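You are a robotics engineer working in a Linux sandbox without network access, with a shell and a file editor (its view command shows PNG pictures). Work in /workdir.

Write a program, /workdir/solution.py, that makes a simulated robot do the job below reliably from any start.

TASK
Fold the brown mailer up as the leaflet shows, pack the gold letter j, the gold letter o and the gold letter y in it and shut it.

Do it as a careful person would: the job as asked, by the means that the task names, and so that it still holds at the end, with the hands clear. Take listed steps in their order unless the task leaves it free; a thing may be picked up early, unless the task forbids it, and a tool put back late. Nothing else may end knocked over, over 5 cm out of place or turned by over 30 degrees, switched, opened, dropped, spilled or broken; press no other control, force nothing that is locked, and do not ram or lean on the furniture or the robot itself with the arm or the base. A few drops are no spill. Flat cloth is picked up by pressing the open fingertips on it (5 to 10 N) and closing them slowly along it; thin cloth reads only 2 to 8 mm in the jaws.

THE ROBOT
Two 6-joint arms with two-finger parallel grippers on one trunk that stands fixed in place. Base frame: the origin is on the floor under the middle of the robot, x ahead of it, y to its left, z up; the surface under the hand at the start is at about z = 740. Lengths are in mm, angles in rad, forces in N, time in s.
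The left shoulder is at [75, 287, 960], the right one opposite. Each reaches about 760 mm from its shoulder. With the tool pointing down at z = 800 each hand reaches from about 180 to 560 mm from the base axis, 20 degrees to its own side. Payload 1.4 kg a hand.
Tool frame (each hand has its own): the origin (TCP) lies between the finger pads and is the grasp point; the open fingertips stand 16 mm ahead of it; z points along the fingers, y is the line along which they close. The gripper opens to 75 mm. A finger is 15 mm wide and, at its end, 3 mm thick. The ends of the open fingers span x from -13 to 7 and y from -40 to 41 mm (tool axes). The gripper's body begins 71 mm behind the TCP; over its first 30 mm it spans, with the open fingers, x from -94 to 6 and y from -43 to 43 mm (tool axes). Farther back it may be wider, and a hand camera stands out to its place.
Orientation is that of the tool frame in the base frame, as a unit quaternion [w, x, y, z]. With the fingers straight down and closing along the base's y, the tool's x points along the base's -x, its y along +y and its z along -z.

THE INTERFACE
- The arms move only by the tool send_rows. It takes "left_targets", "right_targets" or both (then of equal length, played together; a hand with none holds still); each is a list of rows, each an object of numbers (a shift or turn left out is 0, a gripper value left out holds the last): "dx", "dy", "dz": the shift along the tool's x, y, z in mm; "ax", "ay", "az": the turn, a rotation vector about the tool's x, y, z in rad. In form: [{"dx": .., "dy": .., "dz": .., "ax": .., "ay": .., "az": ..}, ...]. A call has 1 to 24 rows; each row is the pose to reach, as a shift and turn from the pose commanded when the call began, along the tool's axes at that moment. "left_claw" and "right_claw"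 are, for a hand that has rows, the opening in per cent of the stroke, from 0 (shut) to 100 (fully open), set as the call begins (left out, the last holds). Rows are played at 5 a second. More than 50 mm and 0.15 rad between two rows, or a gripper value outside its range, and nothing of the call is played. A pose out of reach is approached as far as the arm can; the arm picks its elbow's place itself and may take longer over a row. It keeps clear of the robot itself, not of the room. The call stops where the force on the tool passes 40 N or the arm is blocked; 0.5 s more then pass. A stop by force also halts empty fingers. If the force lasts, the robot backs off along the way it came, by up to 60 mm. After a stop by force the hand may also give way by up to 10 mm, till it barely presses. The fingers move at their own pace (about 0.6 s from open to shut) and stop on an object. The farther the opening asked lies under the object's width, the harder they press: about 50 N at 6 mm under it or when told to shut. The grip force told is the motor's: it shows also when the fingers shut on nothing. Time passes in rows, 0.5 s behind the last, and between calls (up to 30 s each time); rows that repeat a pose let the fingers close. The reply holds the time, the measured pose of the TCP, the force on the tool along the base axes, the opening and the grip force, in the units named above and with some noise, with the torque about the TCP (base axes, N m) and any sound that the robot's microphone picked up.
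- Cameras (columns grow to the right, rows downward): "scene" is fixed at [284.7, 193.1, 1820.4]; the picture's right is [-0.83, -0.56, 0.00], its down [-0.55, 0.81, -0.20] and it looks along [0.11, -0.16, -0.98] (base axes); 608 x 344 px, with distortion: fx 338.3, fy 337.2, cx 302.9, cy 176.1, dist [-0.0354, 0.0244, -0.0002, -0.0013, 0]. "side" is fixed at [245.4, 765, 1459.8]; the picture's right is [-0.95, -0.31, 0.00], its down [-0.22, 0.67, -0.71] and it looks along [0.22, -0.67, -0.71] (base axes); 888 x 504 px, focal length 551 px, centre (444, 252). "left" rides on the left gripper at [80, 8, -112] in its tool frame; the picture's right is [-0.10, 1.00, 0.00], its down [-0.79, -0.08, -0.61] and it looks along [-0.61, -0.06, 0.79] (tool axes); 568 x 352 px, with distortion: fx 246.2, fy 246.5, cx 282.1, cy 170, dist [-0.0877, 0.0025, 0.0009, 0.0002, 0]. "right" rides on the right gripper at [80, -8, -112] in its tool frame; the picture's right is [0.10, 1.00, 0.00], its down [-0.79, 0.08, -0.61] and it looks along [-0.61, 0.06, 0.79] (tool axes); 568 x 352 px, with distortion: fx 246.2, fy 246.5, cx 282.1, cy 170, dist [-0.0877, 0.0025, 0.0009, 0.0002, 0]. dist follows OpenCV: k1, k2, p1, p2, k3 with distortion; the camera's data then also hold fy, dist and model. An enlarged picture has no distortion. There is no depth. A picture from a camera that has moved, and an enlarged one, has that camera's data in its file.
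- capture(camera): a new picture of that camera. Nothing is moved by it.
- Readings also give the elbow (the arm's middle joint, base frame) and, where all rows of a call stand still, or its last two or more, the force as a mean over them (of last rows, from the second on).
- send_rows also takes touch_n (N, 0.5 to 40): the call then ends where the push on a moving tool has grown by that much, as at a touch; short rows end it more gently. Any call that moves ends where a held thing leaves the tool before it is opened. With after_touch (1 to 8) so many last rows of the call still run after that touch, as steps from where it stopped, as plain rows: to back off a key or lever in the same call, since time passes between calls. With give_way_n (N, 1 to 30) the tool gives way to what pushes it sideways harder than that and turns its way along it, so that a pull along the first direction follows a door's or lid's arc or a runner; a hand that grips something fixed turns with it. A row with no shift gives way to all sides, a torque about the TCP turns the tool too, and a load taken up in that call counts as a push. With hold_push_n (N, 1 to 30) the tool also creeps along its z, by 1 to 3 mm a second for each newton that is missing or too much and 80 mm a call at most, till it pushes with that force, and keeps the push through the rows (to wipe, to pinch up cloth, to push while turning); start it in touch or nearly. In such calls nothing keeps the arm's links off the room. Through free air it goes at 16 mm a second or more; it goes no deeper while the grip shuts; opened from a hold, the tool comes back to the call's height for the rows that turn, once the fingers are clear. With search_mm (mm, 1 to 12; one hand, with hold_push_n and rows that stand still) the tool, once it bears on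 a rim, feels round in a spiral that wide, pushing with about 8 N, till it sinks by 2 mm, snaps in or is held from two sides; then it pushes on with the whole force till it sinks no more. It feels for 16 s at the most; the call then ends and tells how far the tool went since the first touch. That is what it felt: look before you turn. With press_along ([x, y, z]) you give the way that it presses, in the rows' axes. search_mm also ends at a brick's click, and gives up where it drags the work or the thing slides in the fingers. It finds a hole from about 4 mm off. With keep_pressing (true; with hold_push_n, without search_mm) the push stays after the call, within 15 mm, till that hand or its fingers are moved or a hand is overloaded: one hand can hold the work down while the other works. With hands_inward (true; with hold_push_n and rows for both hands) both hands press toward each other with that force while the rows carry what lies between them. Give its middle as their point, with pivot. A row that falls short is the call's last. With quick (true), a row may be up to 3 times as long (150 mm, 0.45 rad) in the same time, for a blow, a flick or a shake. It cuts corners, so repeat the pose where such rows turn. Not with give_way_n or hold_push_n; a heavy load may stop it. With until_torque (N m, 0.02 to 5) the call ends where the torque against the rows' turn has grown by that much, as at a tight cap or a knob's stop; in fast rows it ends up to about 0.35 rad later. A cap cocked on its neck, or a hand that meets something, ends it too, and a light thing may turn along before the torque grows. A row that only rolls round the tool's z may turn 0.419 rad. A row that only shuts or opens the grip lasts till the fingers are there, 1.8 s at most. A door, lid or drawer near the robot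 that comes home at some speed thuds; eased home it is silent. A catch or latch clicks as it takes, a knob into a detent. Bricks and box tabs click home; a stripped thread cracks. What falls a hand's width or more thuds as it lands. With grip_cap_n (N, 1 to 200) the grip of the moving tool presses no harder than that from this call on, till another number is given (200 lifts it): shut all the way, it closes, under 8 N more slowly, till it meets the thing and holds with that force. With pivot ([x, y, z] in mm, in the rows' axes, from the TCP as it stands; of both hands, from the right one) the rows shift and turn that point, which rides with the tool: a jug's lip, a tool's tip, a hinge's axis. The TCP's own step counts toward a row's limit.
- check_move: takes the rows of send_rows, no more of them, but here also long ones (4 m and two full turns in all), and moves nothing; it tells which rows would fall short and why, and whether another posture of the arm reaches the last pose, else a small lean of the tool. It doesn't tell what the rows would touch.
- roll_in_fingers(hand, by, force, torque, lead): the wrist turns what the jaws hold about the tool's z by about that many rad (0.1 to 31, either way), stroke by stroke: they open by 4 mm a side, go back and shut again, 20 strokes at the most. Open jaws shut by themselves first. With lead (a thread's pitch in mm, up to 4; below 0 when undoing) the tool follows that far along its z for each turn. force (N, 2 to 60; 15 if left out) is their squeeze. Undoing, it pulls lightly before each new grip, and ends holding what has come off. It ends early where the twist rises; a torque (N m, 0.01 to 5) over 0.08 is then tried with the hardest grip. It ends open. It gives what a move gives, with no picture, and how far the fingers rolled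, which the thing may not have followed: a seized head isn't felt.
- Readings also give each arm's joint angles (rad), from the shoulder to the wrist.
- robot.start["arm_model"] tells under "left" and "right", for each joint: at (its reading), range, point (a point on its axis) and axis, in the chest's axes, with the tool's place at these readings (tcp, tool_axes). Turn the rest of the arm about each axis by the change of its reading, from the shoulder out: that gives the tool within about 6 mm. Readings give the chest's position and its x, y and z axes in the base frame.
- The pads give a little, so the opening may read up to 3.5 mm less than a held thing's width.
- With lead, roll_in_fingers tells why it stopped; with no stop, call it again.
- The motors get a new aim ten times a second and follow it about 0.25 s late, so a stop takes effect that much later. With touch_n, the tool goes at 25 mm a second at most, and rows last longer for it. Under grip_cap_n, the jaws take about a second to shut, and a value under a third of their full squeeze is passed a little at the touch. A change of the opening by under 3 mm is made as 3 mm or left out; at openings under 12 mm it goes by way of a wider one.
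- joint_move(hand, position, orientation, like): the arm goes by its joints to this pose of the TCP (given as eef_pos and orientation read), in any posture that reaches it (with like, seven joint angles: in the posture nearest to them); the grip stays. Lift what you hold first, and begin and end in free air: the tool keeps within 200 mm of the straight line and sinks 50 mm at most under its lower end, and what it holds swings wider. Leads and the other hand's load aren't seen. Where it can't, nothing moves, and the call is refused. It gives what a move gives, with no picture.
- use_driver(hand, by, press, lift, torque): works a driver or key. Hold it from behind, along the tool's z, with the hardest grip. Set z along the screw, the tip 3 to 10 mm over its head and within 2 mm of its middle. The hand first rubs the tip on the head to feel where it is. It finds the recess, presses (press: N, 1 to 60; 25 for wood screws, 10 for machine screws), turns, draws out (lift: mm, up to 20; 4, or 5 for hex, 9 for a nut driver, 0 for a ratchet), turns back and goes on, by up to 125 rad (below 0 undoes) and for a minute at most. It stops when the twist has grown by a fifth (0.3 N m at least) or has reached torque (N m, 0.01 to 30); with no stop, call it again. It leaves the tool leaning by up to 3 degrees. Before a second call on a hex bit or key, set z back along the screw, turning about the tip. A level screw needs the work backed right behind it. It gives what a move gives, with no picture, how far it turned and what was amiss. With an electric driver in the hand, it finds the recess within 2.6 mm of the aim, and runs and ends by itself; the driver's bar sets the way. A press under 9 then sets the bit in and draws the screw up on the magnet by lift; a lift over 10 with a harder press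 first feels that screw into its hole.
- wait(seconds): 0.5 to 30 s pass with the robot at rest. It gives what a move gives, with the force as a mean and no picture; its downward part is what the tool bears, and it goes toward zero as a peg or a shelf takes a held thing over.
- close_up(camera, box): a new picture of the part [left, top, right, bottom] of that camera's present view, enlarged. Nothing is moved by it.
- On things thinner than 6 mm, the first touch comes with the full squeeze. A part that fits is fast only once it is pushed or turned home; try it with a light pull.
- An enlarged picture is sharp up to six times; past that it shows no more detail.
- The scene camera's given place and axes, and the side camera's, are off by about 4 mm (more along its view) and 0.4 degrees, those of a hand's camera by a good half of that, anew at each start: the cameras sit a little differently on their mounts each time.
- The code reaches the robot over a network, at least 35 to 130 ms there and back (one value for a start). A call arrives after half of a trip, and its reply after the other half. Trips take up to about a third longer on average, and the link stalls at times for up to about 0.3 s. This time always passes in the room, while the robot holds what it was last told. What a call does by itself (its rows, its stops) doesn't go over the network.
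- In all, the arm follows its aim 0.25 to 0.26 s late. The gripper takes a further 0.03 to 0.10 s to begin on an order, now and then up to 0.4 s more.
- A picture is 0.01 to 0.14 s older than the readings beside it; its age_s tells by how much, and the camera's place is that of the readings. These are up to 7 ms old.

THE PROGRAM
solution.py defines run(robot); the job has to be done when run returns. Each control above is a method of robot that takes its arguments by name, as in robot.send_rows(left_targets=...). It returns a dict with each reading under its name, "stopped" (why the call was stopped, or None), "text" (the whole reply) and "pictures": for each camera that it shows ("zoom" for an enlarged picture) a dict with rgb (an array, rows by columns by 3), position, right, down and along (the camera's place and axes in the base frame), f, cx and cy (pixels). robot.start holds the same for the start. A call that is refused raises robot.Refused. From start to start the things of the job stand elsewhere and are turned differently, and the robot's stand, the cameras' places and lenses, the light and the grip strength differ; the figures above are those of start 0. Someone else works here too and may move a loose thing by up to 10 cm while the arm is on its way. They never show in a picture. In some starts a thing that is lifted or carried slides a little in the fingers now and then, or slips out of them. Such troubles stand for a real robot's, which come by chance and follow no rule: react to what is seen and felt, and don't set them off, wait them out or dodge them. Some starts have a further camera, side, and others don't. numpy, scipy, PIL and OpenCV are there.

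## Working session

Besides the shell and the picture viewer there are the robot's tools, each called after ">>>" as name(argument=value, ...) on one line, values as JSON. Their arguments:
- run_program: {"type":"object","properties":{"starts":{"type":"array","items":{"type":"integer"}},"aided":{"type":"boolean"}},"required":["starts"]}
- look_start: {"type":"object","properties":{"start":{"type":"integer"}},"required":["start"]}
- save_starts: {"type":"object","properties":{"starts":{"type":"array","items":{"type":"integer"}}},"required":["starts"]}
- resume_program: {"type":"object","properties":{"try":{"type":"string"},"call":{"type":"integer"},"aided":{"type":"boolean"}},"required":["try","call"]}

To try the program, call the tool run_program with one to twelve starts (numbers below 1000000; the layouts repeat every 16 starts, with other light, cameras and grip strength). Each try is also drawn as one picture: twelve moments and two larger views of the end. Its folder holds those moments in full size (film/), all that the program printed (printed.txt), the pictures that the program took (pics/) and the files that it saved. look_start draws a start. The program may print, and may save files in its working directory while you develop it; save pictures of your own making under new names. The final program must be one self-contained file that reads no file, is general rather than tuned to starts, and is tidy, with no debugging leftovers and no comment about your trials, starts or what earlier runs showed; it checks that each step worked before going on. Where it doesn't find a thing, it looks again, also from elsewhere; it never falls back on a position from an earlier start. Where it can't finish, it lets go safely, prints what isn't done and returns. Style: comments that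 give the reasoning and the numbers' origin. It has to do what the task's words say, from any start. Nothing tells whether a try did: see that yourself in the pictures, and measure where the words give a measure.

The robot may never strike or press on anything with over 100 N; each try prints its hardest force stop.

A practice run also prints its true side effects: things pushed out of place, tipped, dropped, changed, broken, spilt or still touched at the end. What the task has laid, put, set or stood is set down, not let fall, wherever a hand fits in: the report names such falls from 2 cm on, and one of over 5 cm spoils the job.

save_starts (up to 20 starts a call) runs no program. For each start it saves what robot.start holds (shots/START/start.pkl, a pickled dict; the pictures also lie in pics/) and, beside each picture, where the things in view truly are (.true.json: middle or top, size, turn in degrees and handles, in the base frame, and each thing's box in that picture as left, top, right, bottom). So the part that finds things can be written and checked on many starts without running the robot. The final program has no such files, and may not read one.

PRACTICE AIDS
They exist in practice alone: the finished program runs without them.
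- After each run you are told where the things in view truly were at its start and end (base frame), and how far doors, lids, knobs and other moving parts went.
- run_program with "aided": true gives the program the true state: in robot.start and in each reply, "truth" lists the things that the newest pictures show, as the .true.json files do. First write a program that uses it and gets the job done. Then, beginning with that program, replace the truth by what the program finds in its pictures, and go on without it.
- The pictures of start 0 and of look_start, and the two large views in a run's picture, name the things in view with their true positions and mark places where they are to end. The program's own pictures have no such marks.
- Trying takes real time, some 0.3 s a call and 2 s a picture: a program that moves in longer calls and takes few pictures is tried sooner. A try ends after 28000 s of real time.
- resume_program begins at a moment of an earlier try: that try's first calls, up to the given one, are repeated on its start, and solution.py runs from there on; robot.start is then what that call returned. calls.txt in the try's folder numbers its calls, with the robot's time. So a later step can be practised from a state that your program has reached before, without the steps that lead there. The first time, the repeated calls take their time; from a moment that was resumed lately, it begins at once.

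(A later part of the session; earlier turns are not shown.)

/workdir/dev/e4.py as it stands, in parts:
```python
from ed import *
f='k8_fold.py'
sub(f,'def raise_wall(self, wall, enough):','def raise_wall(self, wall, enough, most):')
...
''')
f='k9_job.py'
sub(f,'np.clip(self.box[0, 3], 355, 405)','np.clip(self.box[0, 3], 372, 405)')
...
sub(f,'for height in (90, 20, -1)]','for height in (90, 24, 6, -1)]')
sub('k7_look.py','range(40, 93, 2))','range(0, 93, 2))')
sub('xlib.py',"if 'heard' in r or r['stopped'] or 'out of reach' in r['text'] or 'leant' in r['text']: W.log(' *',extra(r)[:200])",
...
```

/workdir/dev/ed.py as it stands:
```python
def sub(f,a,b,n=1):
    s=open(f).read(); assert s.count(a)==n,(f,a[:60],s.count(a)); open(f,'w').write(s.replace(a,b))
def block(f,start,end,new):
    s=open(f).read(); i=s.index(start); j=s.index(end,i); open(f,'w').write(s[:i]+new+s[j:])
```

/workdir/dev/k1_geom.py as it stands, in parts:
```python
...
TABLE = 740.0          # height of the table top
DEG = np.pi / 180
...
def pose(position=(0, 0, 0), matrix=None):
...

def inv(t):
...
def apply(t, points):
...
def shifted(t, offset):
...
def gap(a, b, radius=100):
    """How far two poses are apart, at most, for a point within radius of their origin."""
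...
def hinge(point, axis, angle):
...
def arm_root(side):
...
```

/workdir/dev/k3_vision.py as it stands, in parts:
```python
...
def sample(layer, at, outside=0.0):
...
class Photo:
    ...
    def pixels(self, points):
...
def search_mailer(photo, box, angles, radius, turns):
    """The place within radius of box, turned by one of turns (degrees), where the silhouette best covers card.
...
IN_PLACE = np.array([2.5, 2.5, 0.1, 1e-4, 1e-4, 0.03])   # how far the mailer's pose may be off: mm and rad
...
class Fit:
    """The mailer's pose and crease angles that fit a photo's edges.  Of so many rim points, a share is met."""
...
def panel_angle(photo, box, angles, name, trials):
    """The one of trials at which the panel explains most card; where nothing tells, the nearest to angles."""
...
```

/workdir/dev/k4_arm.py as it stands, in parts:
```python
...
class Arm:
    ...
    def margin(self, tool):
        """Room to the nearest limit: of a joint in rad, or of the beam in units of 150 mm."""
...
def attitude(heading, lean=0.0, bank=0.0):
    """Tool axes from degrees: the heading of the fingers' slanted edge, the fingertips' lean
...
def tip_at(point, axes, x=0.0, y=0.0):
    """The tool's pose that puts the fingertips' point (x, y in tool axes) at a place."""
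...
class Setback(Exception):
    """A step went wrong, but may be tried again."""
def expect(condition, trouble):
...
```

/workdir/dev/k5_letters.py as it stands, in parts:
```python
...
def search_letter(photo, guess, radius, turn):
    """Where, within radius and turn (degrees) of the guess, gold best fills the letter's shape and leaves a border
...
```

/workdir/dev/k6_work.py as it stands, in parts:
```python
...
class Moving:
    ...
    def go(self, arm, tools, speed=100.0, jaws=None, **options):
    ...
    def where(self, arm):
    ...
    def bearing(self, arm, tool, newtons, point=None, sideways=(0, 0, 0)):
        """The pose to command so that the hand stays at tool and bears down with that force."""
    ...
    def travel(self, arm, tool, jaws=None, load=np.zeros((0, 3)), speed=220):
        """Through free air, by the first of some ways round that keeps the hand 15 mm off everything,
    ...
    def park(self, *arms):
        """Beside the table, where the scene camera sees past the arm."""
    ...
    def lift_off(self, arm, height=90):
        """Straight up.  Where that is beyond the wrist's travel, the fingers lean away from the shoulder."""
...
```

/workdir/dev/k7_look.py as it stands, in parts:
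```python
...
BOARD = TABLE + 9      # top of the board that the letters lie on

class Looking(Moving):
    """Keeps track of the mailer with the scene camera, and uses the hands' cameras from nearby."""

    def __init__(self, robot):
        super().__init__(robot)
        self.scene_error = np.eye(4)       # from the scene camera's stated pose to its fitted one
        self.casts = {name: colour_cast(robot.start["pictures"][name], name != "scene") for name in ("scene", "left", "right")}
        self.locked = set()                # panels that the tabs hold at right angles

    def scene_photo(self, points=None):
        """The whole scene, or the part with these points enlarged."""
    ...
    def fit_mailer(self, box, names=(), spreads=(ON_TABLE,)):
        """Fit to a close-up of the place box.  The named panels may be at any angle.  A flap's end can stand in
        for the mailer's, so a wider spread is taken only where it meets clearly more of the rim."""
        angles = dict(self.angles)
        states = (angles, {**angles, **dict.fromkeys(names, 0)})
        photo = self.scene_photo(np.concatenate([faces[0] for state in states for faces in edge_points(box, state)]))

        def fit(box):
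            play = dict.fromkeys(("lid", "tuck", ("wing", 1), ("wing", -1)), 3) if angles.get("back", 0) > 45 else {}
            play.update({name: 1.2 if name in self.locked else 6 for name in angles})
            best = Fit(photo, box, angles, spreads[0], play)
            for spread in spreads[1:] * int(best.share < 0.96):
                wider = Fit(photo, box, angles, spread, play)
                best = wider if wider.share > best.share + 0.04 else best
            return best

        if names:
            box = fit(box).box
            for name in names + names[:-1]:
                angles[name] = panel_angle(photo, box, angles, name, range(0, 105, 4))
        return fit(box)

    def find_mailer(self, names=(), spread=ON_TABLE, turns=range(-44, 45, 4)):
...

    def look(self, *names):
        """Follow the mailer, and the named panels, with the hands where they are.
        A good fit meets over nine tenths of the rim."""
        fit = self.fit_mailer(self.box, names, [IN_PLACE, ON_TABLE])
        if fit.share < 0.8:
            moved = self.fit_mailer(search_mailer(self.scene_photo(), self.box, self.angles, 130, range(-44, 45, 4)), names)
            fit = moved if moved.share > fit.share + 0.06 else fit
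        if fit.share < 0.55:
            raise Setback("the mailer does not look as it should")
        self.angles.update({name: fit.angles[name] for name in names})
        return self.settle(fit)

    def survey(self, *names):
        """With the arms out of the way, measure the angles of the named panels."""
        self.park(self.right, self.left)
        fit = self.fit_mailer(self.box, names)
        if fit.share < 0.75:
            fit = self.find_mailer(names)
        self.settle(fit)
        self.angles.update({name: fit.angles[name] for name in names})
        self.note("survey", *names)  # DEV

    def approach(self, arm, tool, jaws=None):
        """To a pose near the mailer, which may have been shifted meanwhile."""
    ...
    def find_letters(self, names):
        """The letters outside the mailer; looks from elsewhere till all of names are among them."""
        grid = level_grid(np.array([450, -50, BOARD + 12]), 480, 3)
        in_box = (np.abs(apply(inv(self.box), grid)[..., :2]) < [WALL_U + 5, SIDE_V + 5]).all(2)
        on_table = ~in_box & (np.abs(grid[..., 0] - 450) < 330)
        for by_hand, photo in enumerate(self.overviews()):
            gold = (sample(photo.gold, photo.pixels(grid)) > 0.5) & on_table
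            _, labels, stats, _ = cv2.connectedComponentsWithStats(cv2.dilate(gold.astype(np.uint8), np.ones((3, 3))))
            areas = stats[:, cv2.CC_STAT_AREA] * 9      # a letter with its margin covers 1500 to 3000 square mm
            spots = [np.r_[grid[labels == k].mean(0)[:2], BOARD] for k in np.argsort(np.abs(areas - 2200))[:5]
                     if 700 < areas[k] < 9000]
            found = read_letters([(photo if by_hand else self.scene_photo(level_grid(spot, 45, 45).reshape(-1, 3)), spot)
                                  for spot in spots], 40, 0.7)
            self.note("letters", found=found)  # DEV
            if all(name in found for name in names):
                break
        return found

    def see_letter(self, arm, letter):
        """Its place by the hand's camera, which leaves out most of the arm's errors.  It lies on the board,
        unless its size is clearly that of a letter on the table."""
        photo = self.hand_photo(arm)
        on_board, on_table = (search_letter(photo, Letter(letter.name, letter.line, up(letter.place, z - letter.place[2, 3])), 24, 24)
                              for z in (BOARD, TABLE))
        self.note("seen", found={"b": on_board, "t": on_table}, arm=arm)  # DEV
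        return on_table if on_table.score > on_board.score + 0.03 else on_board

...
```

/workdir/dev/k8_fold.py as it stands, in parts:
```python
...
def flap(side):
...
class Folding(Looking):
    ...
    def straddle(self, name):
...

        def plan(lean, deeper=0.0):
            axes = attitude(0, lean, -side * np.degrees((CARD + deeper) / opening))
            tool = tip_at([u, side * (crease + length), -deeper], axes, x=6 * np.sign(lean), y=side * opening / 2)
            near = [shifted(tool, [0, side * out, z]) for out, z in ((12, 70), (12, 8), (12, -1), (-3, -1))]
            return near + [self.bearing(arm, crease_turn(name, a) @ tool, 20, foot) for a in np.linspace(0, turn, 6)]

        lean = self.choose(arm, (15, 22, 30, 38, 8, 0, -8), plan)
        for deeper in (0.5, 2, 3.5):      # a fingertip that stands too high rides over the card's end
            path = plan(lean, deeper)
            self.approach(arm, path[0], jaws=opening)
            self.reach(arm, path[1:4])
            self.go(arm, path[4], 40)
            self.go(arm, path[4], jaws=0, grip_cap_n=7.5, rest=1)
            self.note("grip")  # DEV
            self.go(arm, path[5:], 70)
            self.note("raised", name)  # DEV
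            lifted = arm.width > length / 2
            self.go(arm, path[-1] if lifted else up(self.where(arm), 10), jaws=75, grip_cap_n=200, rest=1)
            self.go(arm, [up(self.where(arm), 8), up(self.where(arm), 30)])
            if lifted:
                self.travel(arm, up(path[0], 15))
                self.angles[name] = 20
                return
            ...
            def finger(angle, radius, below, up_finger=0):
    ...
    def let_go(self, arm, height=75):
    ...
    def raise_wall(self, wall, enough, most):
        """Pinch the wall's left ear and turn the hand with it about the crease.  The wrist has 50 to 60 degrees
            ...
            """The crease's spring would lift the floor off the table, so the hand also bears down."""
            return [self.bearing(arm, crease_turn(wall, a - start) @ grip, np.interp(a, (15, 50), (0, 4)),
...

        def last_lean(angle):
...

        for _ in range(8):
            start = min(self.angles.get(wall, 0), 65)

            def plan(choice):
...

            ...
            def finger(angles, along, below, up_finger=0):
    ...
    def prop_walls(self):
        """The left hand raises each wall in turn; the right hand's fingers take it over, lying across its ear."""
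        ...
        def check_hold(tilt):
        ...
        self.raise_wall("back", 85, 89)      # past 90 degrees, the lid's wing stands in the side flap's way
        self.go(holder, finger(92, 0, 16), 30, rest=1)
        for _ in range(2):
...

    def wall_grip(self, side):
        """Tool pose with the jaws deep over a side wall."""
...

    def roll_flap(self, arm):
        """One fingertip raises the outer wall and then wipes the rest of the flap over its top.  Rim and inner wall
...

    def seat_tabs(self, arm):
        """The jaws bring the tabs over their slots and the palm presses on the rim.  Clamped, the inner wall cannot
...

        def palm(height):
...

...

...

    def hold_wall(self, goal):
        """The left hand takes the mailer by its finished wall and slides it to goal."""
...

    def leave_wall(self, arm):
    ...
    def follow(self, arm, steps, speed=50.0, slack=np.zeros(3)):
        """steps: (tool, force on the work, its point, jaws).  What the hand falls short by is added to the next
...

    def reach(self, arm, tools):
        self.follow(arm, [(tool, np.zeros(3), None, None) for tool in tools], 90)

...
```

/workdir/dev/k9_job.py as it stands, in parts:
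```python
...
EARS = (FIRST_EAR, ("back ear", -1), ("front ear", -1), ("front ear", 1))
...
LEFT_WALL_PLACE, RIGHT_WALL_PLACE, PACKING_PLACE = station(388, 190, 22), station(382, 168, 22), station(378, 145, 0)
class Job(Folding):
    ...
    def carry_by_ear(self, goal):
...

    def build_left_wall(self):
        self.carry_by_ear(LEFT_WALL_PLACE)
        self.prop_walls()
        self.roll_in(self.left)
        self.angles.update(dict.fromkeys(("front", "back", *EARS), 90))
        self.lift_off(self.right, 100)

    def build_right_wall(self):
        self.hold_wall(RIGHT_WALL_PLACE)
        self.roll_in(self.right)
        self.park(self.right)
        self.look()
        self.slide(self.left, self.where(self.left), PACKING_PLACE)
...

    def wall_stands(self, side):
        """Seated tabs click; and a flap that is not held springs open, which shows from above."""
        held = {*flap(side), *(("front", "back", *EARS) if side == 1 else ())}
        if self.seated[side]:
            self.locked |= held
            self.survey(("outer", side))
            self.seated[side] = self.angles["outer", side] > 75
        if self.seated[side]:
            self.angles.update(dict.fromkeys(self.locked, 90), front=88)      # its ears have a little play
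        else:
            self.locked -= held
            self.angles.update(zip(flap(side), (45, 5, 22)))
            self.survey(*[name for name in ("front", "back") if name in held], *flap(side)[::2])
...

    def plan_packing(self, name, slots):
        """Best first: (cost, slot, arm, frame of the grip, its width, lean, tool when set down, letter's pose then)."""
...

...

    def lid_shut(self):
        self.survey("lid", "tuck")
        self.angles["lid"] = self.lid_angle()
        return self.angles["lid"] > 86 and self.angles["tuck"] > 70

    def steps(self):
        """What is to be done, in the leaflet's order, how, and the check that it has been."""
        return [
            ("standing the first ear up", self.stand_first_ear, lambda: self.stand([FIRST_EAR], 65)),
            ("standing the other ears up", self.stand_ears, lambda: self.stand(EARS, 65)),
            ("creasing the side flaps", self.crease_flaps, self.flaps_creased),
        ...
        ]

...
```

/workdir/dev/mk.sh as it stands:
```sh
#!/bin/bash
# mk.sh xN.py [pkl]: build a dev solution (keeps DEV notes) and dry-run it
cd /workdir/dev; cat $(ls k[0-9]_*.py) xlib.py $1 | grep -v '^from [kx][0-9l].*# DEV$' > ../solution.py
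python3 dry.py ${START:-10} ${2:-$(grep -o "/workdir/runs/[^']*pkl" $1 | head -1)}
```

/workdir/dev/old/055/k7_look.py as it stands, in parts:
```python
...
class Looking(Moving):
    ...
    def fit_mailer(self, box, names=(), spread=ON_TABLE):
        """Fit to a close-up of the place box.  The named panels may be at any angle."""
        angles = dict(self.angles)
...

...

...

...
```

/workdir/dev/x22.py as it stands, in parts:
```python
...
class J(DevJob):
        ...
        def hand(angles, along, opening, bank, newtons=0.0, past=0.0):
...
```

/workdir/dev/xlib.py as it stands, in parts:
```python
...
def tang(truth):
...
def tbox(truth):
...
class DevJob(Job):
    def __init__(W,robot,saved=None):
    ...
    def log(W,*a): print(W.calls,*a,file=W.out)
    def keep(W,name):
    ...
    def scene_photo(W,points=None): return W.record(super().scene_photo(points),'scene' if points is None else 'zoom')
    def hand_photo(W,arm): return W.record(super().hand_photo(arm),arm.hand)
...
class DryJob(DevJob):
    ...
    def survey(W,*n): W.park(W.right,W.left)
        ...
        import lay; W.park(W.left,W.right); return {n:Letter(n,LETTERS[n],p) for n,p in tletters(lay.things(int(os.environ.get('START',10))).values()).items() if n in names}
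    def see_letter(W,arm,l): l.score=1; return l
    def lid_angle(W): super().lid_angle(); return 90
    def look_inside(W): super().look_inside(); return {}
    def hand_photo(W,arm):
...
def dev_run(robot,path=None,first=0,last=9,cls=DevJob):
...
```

```bash
cd /workdir/dev; cat > e.py <<'E'
from ed import *
# ---- looks
sub('k7_look.py','''        if fit.share < 0.8:
            moved = self.fit_mailer(search_mailer(self.scene_photo(), self.box, self.angles, 130, range(-44, 45, 4)), names)
            fit = moved if moved.share > fit.share + 0.06 else fit
        if fit.share < 0.55:
            raise Setback("the mailer does not look as it should")
''','''        if fit.share < 0.8:      # a wall or flap may stand otherwise than was thought
            raised = [name for name in ("back", "front", ("outer", 1), ("outer", -1)) if name in self.angles]
            fit = better(fit, self.fit_mailer(self.box, tuple(dict.fromkeys((*names, *raised))), [IN_PLACE]))
        if fit.share < 0.8:      # or the mailer may lie elsewhere
            elsewhere = search_mailer(self.scene_photo(), self.box, self.angles, 130, range(-44, 45, 4))
            fit = better(fit, self.fit_mailer(elsewhere, names))
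        expect(fit.share > 0.55, "the mailer does not look as it should")
''')
sub('k7_look.py','''                wider = Fit(photo, box, angles, spread, play)
                best = wider if wider.share > best.share + 0.04 else best
''','''                best = better(best, Fit(photo, box, angles, spread, play))
''')
sub('k7_look.py','''

class Looking(Moving):''','''

def better(fit, bolder):
    """A flap's end can stand in for the mailer's, so a fit that departs further from what was expected
    counts only where it meets clearly more of the rim."""
    return bolder if bolder.share > fit.share + 0.05 else fit


class Looking(Moving):''')
sub('k7_look.py','''The named panels may be at any angle.  A flap's end can stand in
        for the mailer's, so a wider spread is taken only where it meets clearly more of the rim."""''','''The named panels may be at any angle."""''')
sub('k7_look.py','''1.2 if name in self.locked else 6''','''1.5 if name in self.locked else 6''')
sub('k7_look.py','''        if fit.share < 0.75:
            fit = self.find_mailer(names)
''','''        if fit.share < 0.75:
            names = tuple(dict.fromkeys((*names, *self.raised())))
            fit = self.find_mailer(names)
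''')
sub('k7_look.py','''            raised = [name for name in ("back", "front", ("outer", 1), ("outer", -1)) if name in self.angles]
            fit = better(fit, self.fit_mailer(self.box, tuple(dict.fromkeys((*names, *raised))), [IN_PLACE]))
''','''            fit = better(fit, self.fit_mailer(self.box, self.with_walls(names), [IN_PLACE]))
''')
sub('k7_look.py','''            names = tuple(dict.fromkeys((*names, *self.raised())))
            fit = self.find_mailer(names)
''','''            fit = self.find_mailer(self.with_walls(names))
''')
sub('k7_look.py','''    def look(self, *names):''','''    def with_walls(self, names):
        walls = ("back", "front", ("outer", 1), ("outer", -1))
        return names + tuple(name for name in walls if name in self.angles and name not in names)

    def look(self, *names):''')
# ---- letters: board or table by the darkness round them
sub('k7_look.py','''            self.note("letters", found=found)  # DEV
''','''            grey, clear = (sample(layer, photo.pixels(grid)) for layer in (photo.grey, photo.clear))
            for letter in found.values():      # the board is half as bright as the table, a shadow at least two thirds
                around = (np.abs(np.linalg.norm(grid - letter.place[:3, 3], axis=2) - 40) < 6) & (clear > 0.9)
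                dark = np.mean(grey[around] < 0.62 * np.percentile(grey[on_table & (clear > 0.9)], 60)) if around.any() else 1
                letter.place[2, 3] = BOARD if dark > 0.1 else TABLE
                self.note("dark %.2f" % dark)  # DEV
            self.note("letters", found=found)  # DEV
''')
block('k7_look.py','    def see_letter','    def look_inside','''    def see_letter(self, arm, letter):
        """Its place by the hand's camera, which leaves out most of the arm's errors."""
        seen = search_letter(self.hand_photo(arm), letter, 24, 24)
        self.note("seen", found={"b": seen}, arm=arm)  # DEV
        return seen

''')
s=open('k7_look.py').read(); i=s.index('    def lid_angle')
open('k7_look.py','w').write(s[:i]+'''    def lid_angle(self, arm, tool):
        """From above a lid that stands ajar looks shut; from low beside the mailer it shows against the table."""
        self.travel(arm, tool, jaws=75)
        photo = self.hand_photo(arm)
        self.park(arm)
        angle = panel_angle(photo, self.box, self.angles, "lid", range(0, 93, 2))
        fit = Fit(photo, self.box, {**self.angles, "lid": angle}, np.r_[[2] * 3, [0.005] * 3], {"lid": 6})
        self.note("lid angle %.0f %.0f %.2f %d" % (angle, fit.angles["lid"], fit.share, fit.points), "lid", "tuck")  # DEV
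        return fit.angles["lid"]
''')
block('k9_job.py','    def lid_shut','    def steps','''    def lid_shut(self):
        """Brown furniture behind the mailer can make a shut lid look ajar, but not the other way round."""
        self.survey("lid", "tuck")
        views = ((self.left, pose([-10, 190, 112], attitude(-90, 32))), (self.right, pose([-20, -180, 140], attitude(75, 22))),
                 (self.left, pose([-25, 165, 150], attitude(-72, 15))))
        self.angles["lid"] = next((angle for angle in itertools.starmap(self.lid_angle, views) if angle > 86), self.angles["lid"] - 10)
        if self.angles["lid"] > 86: [self.lid_angle(*view) for view in views[1:]]  # DEV
        return self.angles["lid"] > 86 and self.angles["tuck"] > 70

''')
sub('xlib.py','def lid_angle(W): super().lid_angle(); return 90','def lid_angle(W,*a): super().lid_angle(*a); return 90')
# ---- straddle
sub('k8_fold.py','for deeper in (0.5, 2, 3.5):','for deeper in (1.5, 3, 4.5):')
sub('k8_fold.py','''            self.reach(arm, path[1:4])
            self.go(arm, path[4], 40)
            self.go(arm, path[4], jaws=0, grip_cap_n=7.5, rest=1)
            self.note("grip")  # DEV
''','''            self.reach(arm, path[1:4], 50)
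            self.note("tips")  # DEV
            self.go(arm, path[4], 40)
            self.note("tips")  # DEV
            self.go(arm, path[4], jaws=0, grip_cap_n=7.5, rest=1)
            self.note("tips")  # DEV
''')
sub('k8_fold.py','''    def reach(self, arm, tools):
        self.follow(arm, [(tool, np.zeros(3), None, None) for tool in tools], 90)''','''    def reach(self, arm, tools, speed=90):
        self.follow(arm, [(tool, np.zeros(3), None, None) for tool in tools], speed)''')
# ---- walls
sub('k8_fold.py','start = min(self.angles.get(wall, 0), 65)','start = min(self.angles.get(wall, 0), most - 16)')
block('k8_fold.py','''        self.go(holder, finger(92, 0, 16), 30, rest=1)''','    def wall_grip','''        self.go(holder, shifted(finger(92, 0, 18), -2 * U), 30, rest=1)
        for _ in range(3):
            for _ in range(2):      # the hand settles on both ears alike when it is commanded from where it has got to
                here = self.where(holder)
                self.go(holder, self.bearing(holder, here, 20, apply(here, edge) - 3 * U), 30, rest=1)
            self.note("both held %.0f" % gap(self.where(holder), finger(90, 0, 0), 0), "box", "front", "back", ("front ear", -1), ("back ear", -1))  # DEV
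            self.let_go(helper, 100)
            self.go(helper, shifted(self.where(helper), [0, 150, 15]), 150)
            self.note("helper off", "box", "front", "back", "lid", ("front ear", 1), ("back ear", 1))  # DEV
            check_hold(0)
            self.look("back", "front")
            self.note("  seen %.0f %.0f" % (self.angles["front"], self.angles["back"]))  # DEV
            lower = min(("front", "back"), key=self.angles.get)
            if self.angles[lower] > 78:      # else the ear would stand higher than the rim that is to cover it
                return
            self.raise_wall(lower, 85, 89)
        raise Setback("the walls do not stay up")

''')
block('k8_fold.py','    def seat_tabs','    def hold_wall','''    def palm(self, side, height, bank=0, newtons=0):
        """The pose with the jaws over a side wall and the palm so high over its rim.  With newtons, the pose
        to command for that press; the soft arm presses harder on a line that slants away from its shoulder."""
        tool = hinge(np.array([0, side * 95, 48]), U, side * bank * DEG) @ tip_at([17, side * 95, 15.5 + height], attitude(0, 32))
        spot = np.array([-32, side * 95, 79])
        slant = (spot - apply(inv(self.box), arm_root(side))) * [1, 1, 0] / 1400
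        return self.bearing(self.left if side == 1 else self.right, tool, newtons, spot, slant)

    def seat_tabs(self, arm):
        """The jaws bring the tabs over their slots and the palm presses on the rim.  Clamped, the inner wall cannot
        slide down, and from an opening of 10.5 mm on the tabs stand on the floor; the double wall is 9 mm thick."""
        side = arm.side

        def move(height, bank=0, newtons=0, speed=40, **options):
            self.go(arm, self.palm(side, height, bank, newtons), speed, **options)
            self.note("seat h%d b%d N%d j%s" % (height, bank, newtons, options.get("jaws", "")), "box", *flap(side))  # DEV

        move(7, speed=60, jaws=40, grip_cap_n=200, rest=1)
        for k, newtons in enumerate((21, 24, 26, 26)):
            move(6, jaws=14, rest=2)
            expect(gap(self.where(arm), self.palm(side, 6), 0) < 22, "the hand does not get over the wall")
            move(4, jaws=0, rest=3)
            expect(arm.width > 5, "the wall is not between the fingers")
            if (k + self.variant) % 2 == 0:
                for opening in (9.4, 8.9, 8.4):
                    move(3, jaws=opening, rest=4)
                    if arm.width < 10:
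                        break
                move(-3, speed=25)
                for bank in (0, 5, -3, 2):
                    if self.hands.clicks < 2:
                        move(-3, bank, newtons, rest=1)
            else:
                move(-3, 0, 12, rest=1)
                move(-3, 14, newtons, rest=1)
                move(-3, 14, newtons, jaws=13, rest=2)
                for bank in (9, 5, 2):
                    if self.hands.clicks < 2:
                        move(-3, bank, newtons, 25, rest=1)
            move(-3, 2, newtons, jaws=17, rest=2)
            if self.hands.clicks >= 2:
                move(-3, 6, 26, rest=2)
                self.go(arm, self.where(arm), 60)
                self.note("seat end", "box", *flap(side))  # DEV
                return
        raise Setback("the tabs did not click")

    def roll_in(self, arm):
        if self.angles["outer", arm.side] < 75:
            self.roll_flap(arm)
        else:      # it is rolled in already and stands on its tabs
            self.approach(arm, self.palm(arm.side, 90), jaws=40)
        self.keep("roll%d" % arm.side)  # DEV
        self.seat_tabs(arm)
        self.angles.update(dict.fromkeys(flap(arm.side), 90))
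        self.leave_wall(arm)

''')
sub('k8_fold.py','''    def __init__(self, robot):
        super().__init__(robot)
        self.seated = {1: False, -1: False}      # whether a side wall's two tabs have clicked

''','')
block('k9_job.py','    def build_left_wall','    def build_right_wall','''    def build_left_wall(self):
        if self.angles["outer", 1] < 75:
            # The beam that carries the arms bounds the left hand's press on the rim, by the motors' readings.
            press = self.palm(1, -3, 0, 26)
            places = [shifted(LEFT_WALL_PLACE, [x, 0, 0]) for x in range(0, 26, 5)]
            self.carry_by_ear(next((place for place in places if self.left.margin(place @ press) > 0), places[-1]))
            self.prop_walls()
        self.roll_in(self.left)
        self.angles.update(dict.fromkeys(EARS, 90), front=87, back=87)
        self.lift_off(self.right, 100)

''')
block('k9_job.py','    def wall_stands','    def plan_packing','''    def wall_stands(self, side):
        """Seated tabs click; and a flap that is not held springs open, which shows from above."""
        ends = ("front", "back") * (side == 1)
        if self.hands.clicks < 2:
            self.angles.update(zip(flap(side), (45, 5, 22)))
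            self.survey(*ends, *flap(side)[::2])
            open_share = self.share
            opened = dict(self.angles)
        self.angles.update(dict.fromkeys(flap(side), 90))
        return True

''')
E
echo; grep -n "self.seated" k*.py xlib.py | head -3
```

```text
k8_fold.py:13:        self.seated = {1: False, -1: False}      # whether a side wall's two tabs have clicked
k8_fold.py:303:        self.seated[arm.side] = True
k9_job.py:105:        if self.seated[side]:
```

```bash
cd /workdir/dev; python3 - <<'E'
s=open('e.py').read(); i=s.index("block('k9_job.py','    def wall_stands'")
open('e.py','w').write(s[:i]+'''block('k9_job.py','    def wall_stands','    def plan_packing',\'\'\'    def wall_stands(self, side):
        """Seated tabs click; and a flap that is not held springs open, which shows from above.
        The ears let front and back lean out by 4 degrees under one rim, and by 1 or 2 under both."""
        ends = ("back", "front")
        if self.hands.clicks >= 2:
            self.angles.update({**dict.fromkeys((*flap(side), *EARS), 90), **dict.fromkeys(ends, 87 if side == 1 else 88.5)})
            self.survey(("outer", side))
            self.hands.clicks = 0
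            if self.angles["outer", side] > 75:
                self.angles["outer", side] = 90
                self.locked.update(flap(side), () if side == 1 else (*ends, *EARS))
                return True
        self.angles.update(zip(flap(side), (45, 5, 22)))
        self.survey(*ends * (side == 1), *flap(side)[::2])
        if self.angles["outer", side] > 75:      # rolled in, it stands on its tabs beside their slots
            self.angles.update(zip(flap(side), (90, 70, 110)))
        return False

\'\'\')
sub('k9_job.py',"""        self.angles.update(dict.fromkeys(EARS, 90), front=87, back=87)\\n""","")
sub('k8_fold.py',"""        else:      # it is rolled in already and stands on its tabs\\n""","""        else:\\n""")
sub('xlib.py',"'locked','seated',","'locked',")
sub('xlib.py',"W.quiet=('grip','hold','scooped','free','pinch');","W.quiet=('grip','hold','scooped','free','pinch'); W.variant=int(start_variant(robot));")
sub('xlib.py',"KEEP=(","def start_variant(robot): return round(robot.start['left_eef_pos'][0]*10)%2\\nKEEP=(")
sub('xlib.py',"        elif tag not in W.quiet:","""        elif tag=='tips':
            a=W.left; T=W.where(a); W.tips=getattr(W,'tips',[])+['%.1f/%.1f w%.0f F%.0f'%(*[apply(T,[6,s*a.width/2,16])[2] for s in(1,-1)],a.width,a.force[2])]
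            if len(W.tips)==3: W.log('tips',*W.tips); W.tips=[]
        elif tag.startswith('seat'):
            a=getattr(W.hands,W.last); T=W.where(a); A=tang(W.hands.reply.get('truth')); s=a.side
            W.log(tag,a.hand[0],apply(T,[0,0,16]).round(),'bank %.0f'%(s*np.degrees(np.arctan2(T[1,2],-T[2,2]))),'F',(W.box[:3,:3].T@a.force).round(),'w',a.width,'%.1f %.1f %.1f'%tuple(A.get((n,s),np.nan) for n in('outer','rim','inner')),'t%.0f'%(tbox(W.hands.reply.get('truth'))[1] or 0))
        elif tag not in W.quiet:""")
''')
E
python3 e.py && cat > x21.py <<'E'
from xlib import *  # DEV
def run(robot):
    dev_run(robot)
E
for s in 1 9; do START=$s ./mk.sh x21.py 2>&1 | grep -v tight | cut -c1-170 | tail -40; done
```

```text
dry ok, calls 395
left 7 [1.3 1.  1.7 1.3 1.2 2.6]
right 7 [0.4 0.5 0.8 0.5 0.8 1.5]
DONE 395 395
!! stand_first_ear hold_down 1210 r beam 4 call 19 
dry ok, calls 391
left 7 [1.2 1.  1.5 1.3 1.1 2.6]
right 7 [1.1 0.8 1.4 1.1 1.1 2.2]
DONE 391 391
```

```bash
cd /workdir; ls; ls dev; wc -l dev/k*.py; cat dev/mk.sh; cat dev/x21.py; cat dev/xlib.py
```

```text
dev
geo.py
mont.py
pics
rect.py
runs
shots
show_truth.py
solution.py
start0
top16.py
004_start15.pkl
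004_start6.pkl
base.py
build.py
cal1.py
cal2.py
cal3.py
clear.pkl
clr.py
cv.py
cv2_.py
dry.py
e.py
e1.py
e2.py
e3.py
e4.py
ed.py
fitclear.py
fitclear2.py
fitclear3.py
fitk.py
k1_geom.py
k2_model.py
k3_vision.py
k4_arm.py
k5_letters.py
k6_work.py
k7_look.py
k8_fold.py
k9_job.py
lay.py
lg.sh
log.txt
mk.sh
old
shot.py
t.py
t1.py
t2.py
t3.py
t4.py
t5.py
t6.py
t7.py
t8.py
t9.py
tv.py
tv1.py
tv2.py
x1.py
x10.py
x11.py
x12.py
x13.py
x14.py
x15.py
x16.py
x17.py
x18.py
x19.py
x2.py
x20.py
x21.py
x22.py
x3.py
x4.py
x5.py
x6.py
x7.py
x8.py
x9.py
xlib.py
  155 dev/k1_geom.py
  102 dev/k2_model.py
  174 dev/k3_vision.py
  262 dev/k4_arm.py
  169 dev/k5_letters.py
  129 dev/k6_work.py
  208 dev/k7_look.py
  451 dev/k8_fold.py
  271 dev/k9_job.py
 1921 total
#!/bin/bash
# mk.sh xN.py [pkl]: build a dev solution (keeps DEV notes) and dry-run it
cd /workdir/dev; cat $(ls k[0-9]_*.py) xlib.py $1 | grep -v '^from [kx][0-9l].*# DEV$' > ../solution.py
python3 dry.py ${START:-10} ${2:-$(grep -o "/workdir/runs/[^']*pkl" $1 | head -1)}
from xlib import *  # DEV
def run(robot):
    dev_run(robot)
from k9_job import *  # DEV
import pickle, time, os, sys, traceback
np.set_printoptions(precision=1,suppress=True,linewidth=200)
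NAME={'front wall':'front','back wall':'back','lid':'lid','tuck flap':'tuck','front ear':'front ear','back ear':'back ear','outer wall':'outer','wall top':'rim','inner wall':'inner','lid wing':'wing'}
CODE={'front':'F','back':'B','lid':'Lid','tuck':'Tk','front ear':'fe','back ear':'be','outer':'o','rim':'t','inner':'i','wing':'w'}
def code(n): return CODE[n] if isinstance(n,str) else ('L' if n[1]>0 else 'R')+CODE[n[0]]
def tang(truth):
    A={}
    for t in truth or []:
        if 'now' in t:
            n=t['name'].replace('brown mailer ','')
            A[(NAME[n.split(' ',1)[1]],1 if n[0]=='l' else -1) if n.startswith(('left ','right ')) else NAME[n]]=t['now']
    return A
def tbox(truth):
    for t in truth or []:
        if t['name']=='brown mailer': return station(*t['centre'][:2],t['yaw']+90),t['tilt']
    return None,None
def tletters(truth): return {t['name'][-1]:pose(np.array(t['centre'])-[0,0,8],rz(t['yaw']*DEG)) for t in truth or [] if 'gold letter' in t['name']}
def diff(a,b): return untwist(inv(a)@b)[[0,1,5]]*[1,1,57.3]
def xyh(b): return np.r_[b[:2,3],heading_of(b)].round()
def extra(r):
    known=('time_s','left_eef','left_ori','left_wrist','left_ft','left_wid','left_grasp','left_joint a','left_elbow','right_eef','right_ori','right_wrist','right_ft','right_wid','right_grasp','right_joint a','right_elbow','chest','left joints allow','right joints allow','left_mean','right_mean')
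    return ' | '.join(l for l in r['text'].split('\n') if l and not l.startswith(known))
def start_variant(robot): return round(robot.start['left_eef_pos'][0]*10)%2
KEEP=('box','angles','locked','scene_error','ear_place','G','calls')
class DevJob(Job):
    def __init__(W,robot,saved=None):
        W.calls=0; W.last='left'; W.dry=getattr(robot,'dry',0) is True; W.truth=None; W.G=None; W.stage=''; W.quiet=('grip','hold','scooped','free','pinch'); W.variant=int(start_variant(robot)); W.out=open('log.txt','w',buffering=1); W.time=0
        start=saved['start'] if saved else robot.start
        class Count:
            def __getattr__(s,n):
                if n=='start': return start
                f=getattr(robot,n)
                if not callable(f) or n=='Refused': return f
                def g(**k):
                    W.calls+=1; r=f(**k); W.time=r.get('time_s',W.time)
                    for h in('left','right'):
                        if h+'_targets' in k: W.last=h
                    if 'heard' in r or r['stopped'] or 'out of reach' in r['text'] or 'leant' in r['text']: W.log(' *',re.sub(r'stops so far[^|]*','',extra(r))[:200],[f.name for f in traceback.extract_stack()][-6:-3] if r['stopped'] or 'leant' in r['text'] else '')
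                    if r.get('truth'): W.truth=r['truth']
                    return r
                return g
        super().__init__(Count()); W.note=W.devnote; W.hands.reply=robot.start
        if saved:
            W.__dict__.update(saved['job']); W.packed={n:Letter(*a) for n,a in saved['packed'].items()}
            for a in(W.left,W.right): a.__dict__.update(saved['arms'][a.hand])
        if W.dry: robot.work=W; globals()['expect']=lambda *a: None
        if W.dry and os.environ.get('CARD'): W.bearing=lambda arm,tool,*a,**k: tool
    def log(W,*a): print(W.calls,*a,file=W.out)
    def keep(W,name):
        pickle.dump(dict(start={k:v for k,v in W.robot.start.items()},job={k:getattr(W,k) for k in KEEP},packed={n:(l.name,l.line,l.place) for n,l in W.packed.items()},
            arms={a.hand:{**a.__dict__,'sightings':[]} for a in(W.left,W.right)}),open('%s_%d.pkl'%(name,W.calls),'wb'))
        W.log('== kept',name,'t=%.0f'%W.time,W.tstate(W.truth))
    def tstate(W,truth,names=None):
        b,tilt=tbox(truth); A=tang(truth)
        return ('box%s t%.0f '%(xyh(b if W.G is None else W.G@b),tilt) if b is not None and (names is None or 'box' in names) else '')+' '.join('%s=%.0f'%(code(n),a) for n,a in A.items() if (abs(a)>3 if names is None else n in names))
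    def devnote(W,tag,*names,arm=None,fit=None,found=None,**k):
        if tag=='travel':
            if k['room']<0 or k['tried']>25: W.log(' travel tight',{a:round(float(b)) for a,b in k.items()}); W.dry and print(W.stage,'travel tight',k,file=sys.stderr)
        elif tag=='look':
            b=tbox(W.truth)[0]
            if b is not None and W.G is None: W.G=W.box@inv(b); W.log('frame',diff(b,W.box))
            e=diff(W.G@b,W.box) if b is not None else np.zeros(3); m=diff(k['before'],W.box)
            if np.abs(e).max()>2 or np.abs(m).max()>3 or fit.share<.85: W.log(' look moved',m,'err',e,'share %.2f'%fit.share,fit.points)
        elif tag=='survey':
            A=tang(W.truth); W.log('survey',xyh(W.box),' '.join('%s=%.0f/%.0f'%(code(n),W.angles[n],A.get(n,np.nan)) for n in names))
        elif tag=='sighting': W.log('sighting',arm.hand,'%.2f'%fit.share,fit.points,untwist(inv(W.box)@fit.box)*[1,1,1,57,57,57])
        elif found is not None:
            T=tletters(W.truth); G=np.eye(4) if W.G is None else W.G
            W.log(tag,' '.join('%s %.2f %s e%s'%(n,l.score,xyh(inv(W.box)@l.place) if tag=='inside' else xyh(l.place),(xyh(l.place)-xyh(G@T[l.name])) if l.name in T else '?') for n,l in found.items()),
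                  {n:apply(inv(W.box)@G,p[:3,3]).round().tolist() for n,p in T.items()} if tag=='inside' else '')
        elif tag=='tips':
            a=W.left; T=W.where(a); W.tips=getattr(W,'tips',[])+['%.1f/%.1f w%.0f F%.0f'%(*[apply(T,[6,s*a.width/2,16])[2] for s in(1,-1)],a.width,a.force[2])]
            if len(W.tips)==3: W.log('tips',*W.tips); W.tips=[]
        elif tag.startswith('seat'):
            a=getattr(W.hands,W.last); T=W.where(a); A=tang(W.hands.reply.get('truth')); s=a.side
            W.log(tag,a.hand[0],apply(T,[0,0,16]).round(),'bank %.0f'%(s*np.degrees(np.arctan2(T[1,2],-T[2,2]))),'F',(W.box[:3,:3].T@a.force).round(),'w',a.width,'%.1f %.1f %.1f'%tuple(A.get((n,s),np.nan) for n in('outer','rim','inner')),'t%.0f'%(tbox(W.hands.reply.get('truth'))[1] or 0))
        elif tag not in W.quiet:
            a=arm or getattr(W.hands,W.last)
            W.log(tag,a.hand[0],apply(W.where(a),[0,0,16]).round(),'F',(W.box[:3,:3].T@a.force).round(),'w',a.width,W.tstate(W.hands.reply.get('truth'),names))
    def record(W,photo,kind):
        if W.dry: return photo
        p=dict(photo.picture); p['rgb']=cv2.imencode('.png',p['rgb'])[1]
        pickle.dump(dict(kind=kind,call=W.calls,stage=W.stage,pic=p,camera=photo.camera,clear=cv2.imencode('.png',photo.clear)[1],truth=W.truth,G=W.G,box=W.box,angles=dict(W.angles),locked=set(W.locked)),open('shot%03d.pkl'%W.calls,'wb'))
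        return photo
    def scene_photo(W,points=None): return W.record(super().scene_photo(points),'scene' if points is None else 'zoom')
    def hand_photo(W,arm): return W.record(super().hand_photo(arm),arm.hand)
    def retreat(W):
        W.log('!! retreat',repr(sys.exc_info()[1]),[f.name for f in traceback.extract_tb(sys.exc_info()[2])][1:5],W.tstate(W.truth)); super().retreat()
class DryJob(DevJob):
    def look(W,*n): return 0
    def survey(W,*n): W.park(W.right,W.left)
    def locate(W):
        import lay; W.box=tbox(lay.things(int(os.environ.get('START',10))).values())[0]
        for a in(W.right,W.left): W.hands.jump(a,parking_place(a))
        for a in(W.left,W.right):
            V=W.calibration_views(a); print(a.hand,len(V),np.ptp([inverse(a.side,t)[0] for t in V],axis=0).round(1))
            for t in V: W.travel(a,inv(W.box)@t)
            W.park(a)
    def find_letters(W,names):
        import lay; W.park(W.left,W.right); return {n:Letter(n,LETTERS[n],p) for n,p in tletters(lay.things(int(os.environ.get('START',10))).values()).items() if n in names}
    def see_letter(W,arm,l): l.score=1; return l
    def lid_angle(W,*a): super().lid_angle(*a); return 90
    def look_inside(W): super().look_inside(); return {}
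    def hand_photo(W,arm):
        p=W.robot.start['pictures'][arm.hand]; ph=Photo(p,arm.tool@arm.mount,W.casts[arm.hand]); ph.hide(finger_parts(arm.tool,arm.width)); return ph
def dev_run(robot,path=None,first=0,last=9,cls=DevJob):
    W=(DryJob if getattr(robot,'dry',0) is True else cls)(robot,path and pickle.load(open(path,'rb')))
    try:
        if not path: W.locate(); W.keep('cal')
        for what,action,check in W.steps()[first:last]:
            W.stage=action.__name__; W.attempt(what,action,check); W.keep(W.stage)
    except (Unfinished,Setback,robot.Refused) as e:
        with contextlib.suppress(Setback,robot.Refused): W.retreat()
        print('STOPPED',W.calls,W.stage,repr(e)); W.log('STOPPED',repr(e))
    else: print('DONE',W.calls,W.time); W.log('DONE')
    return W
```

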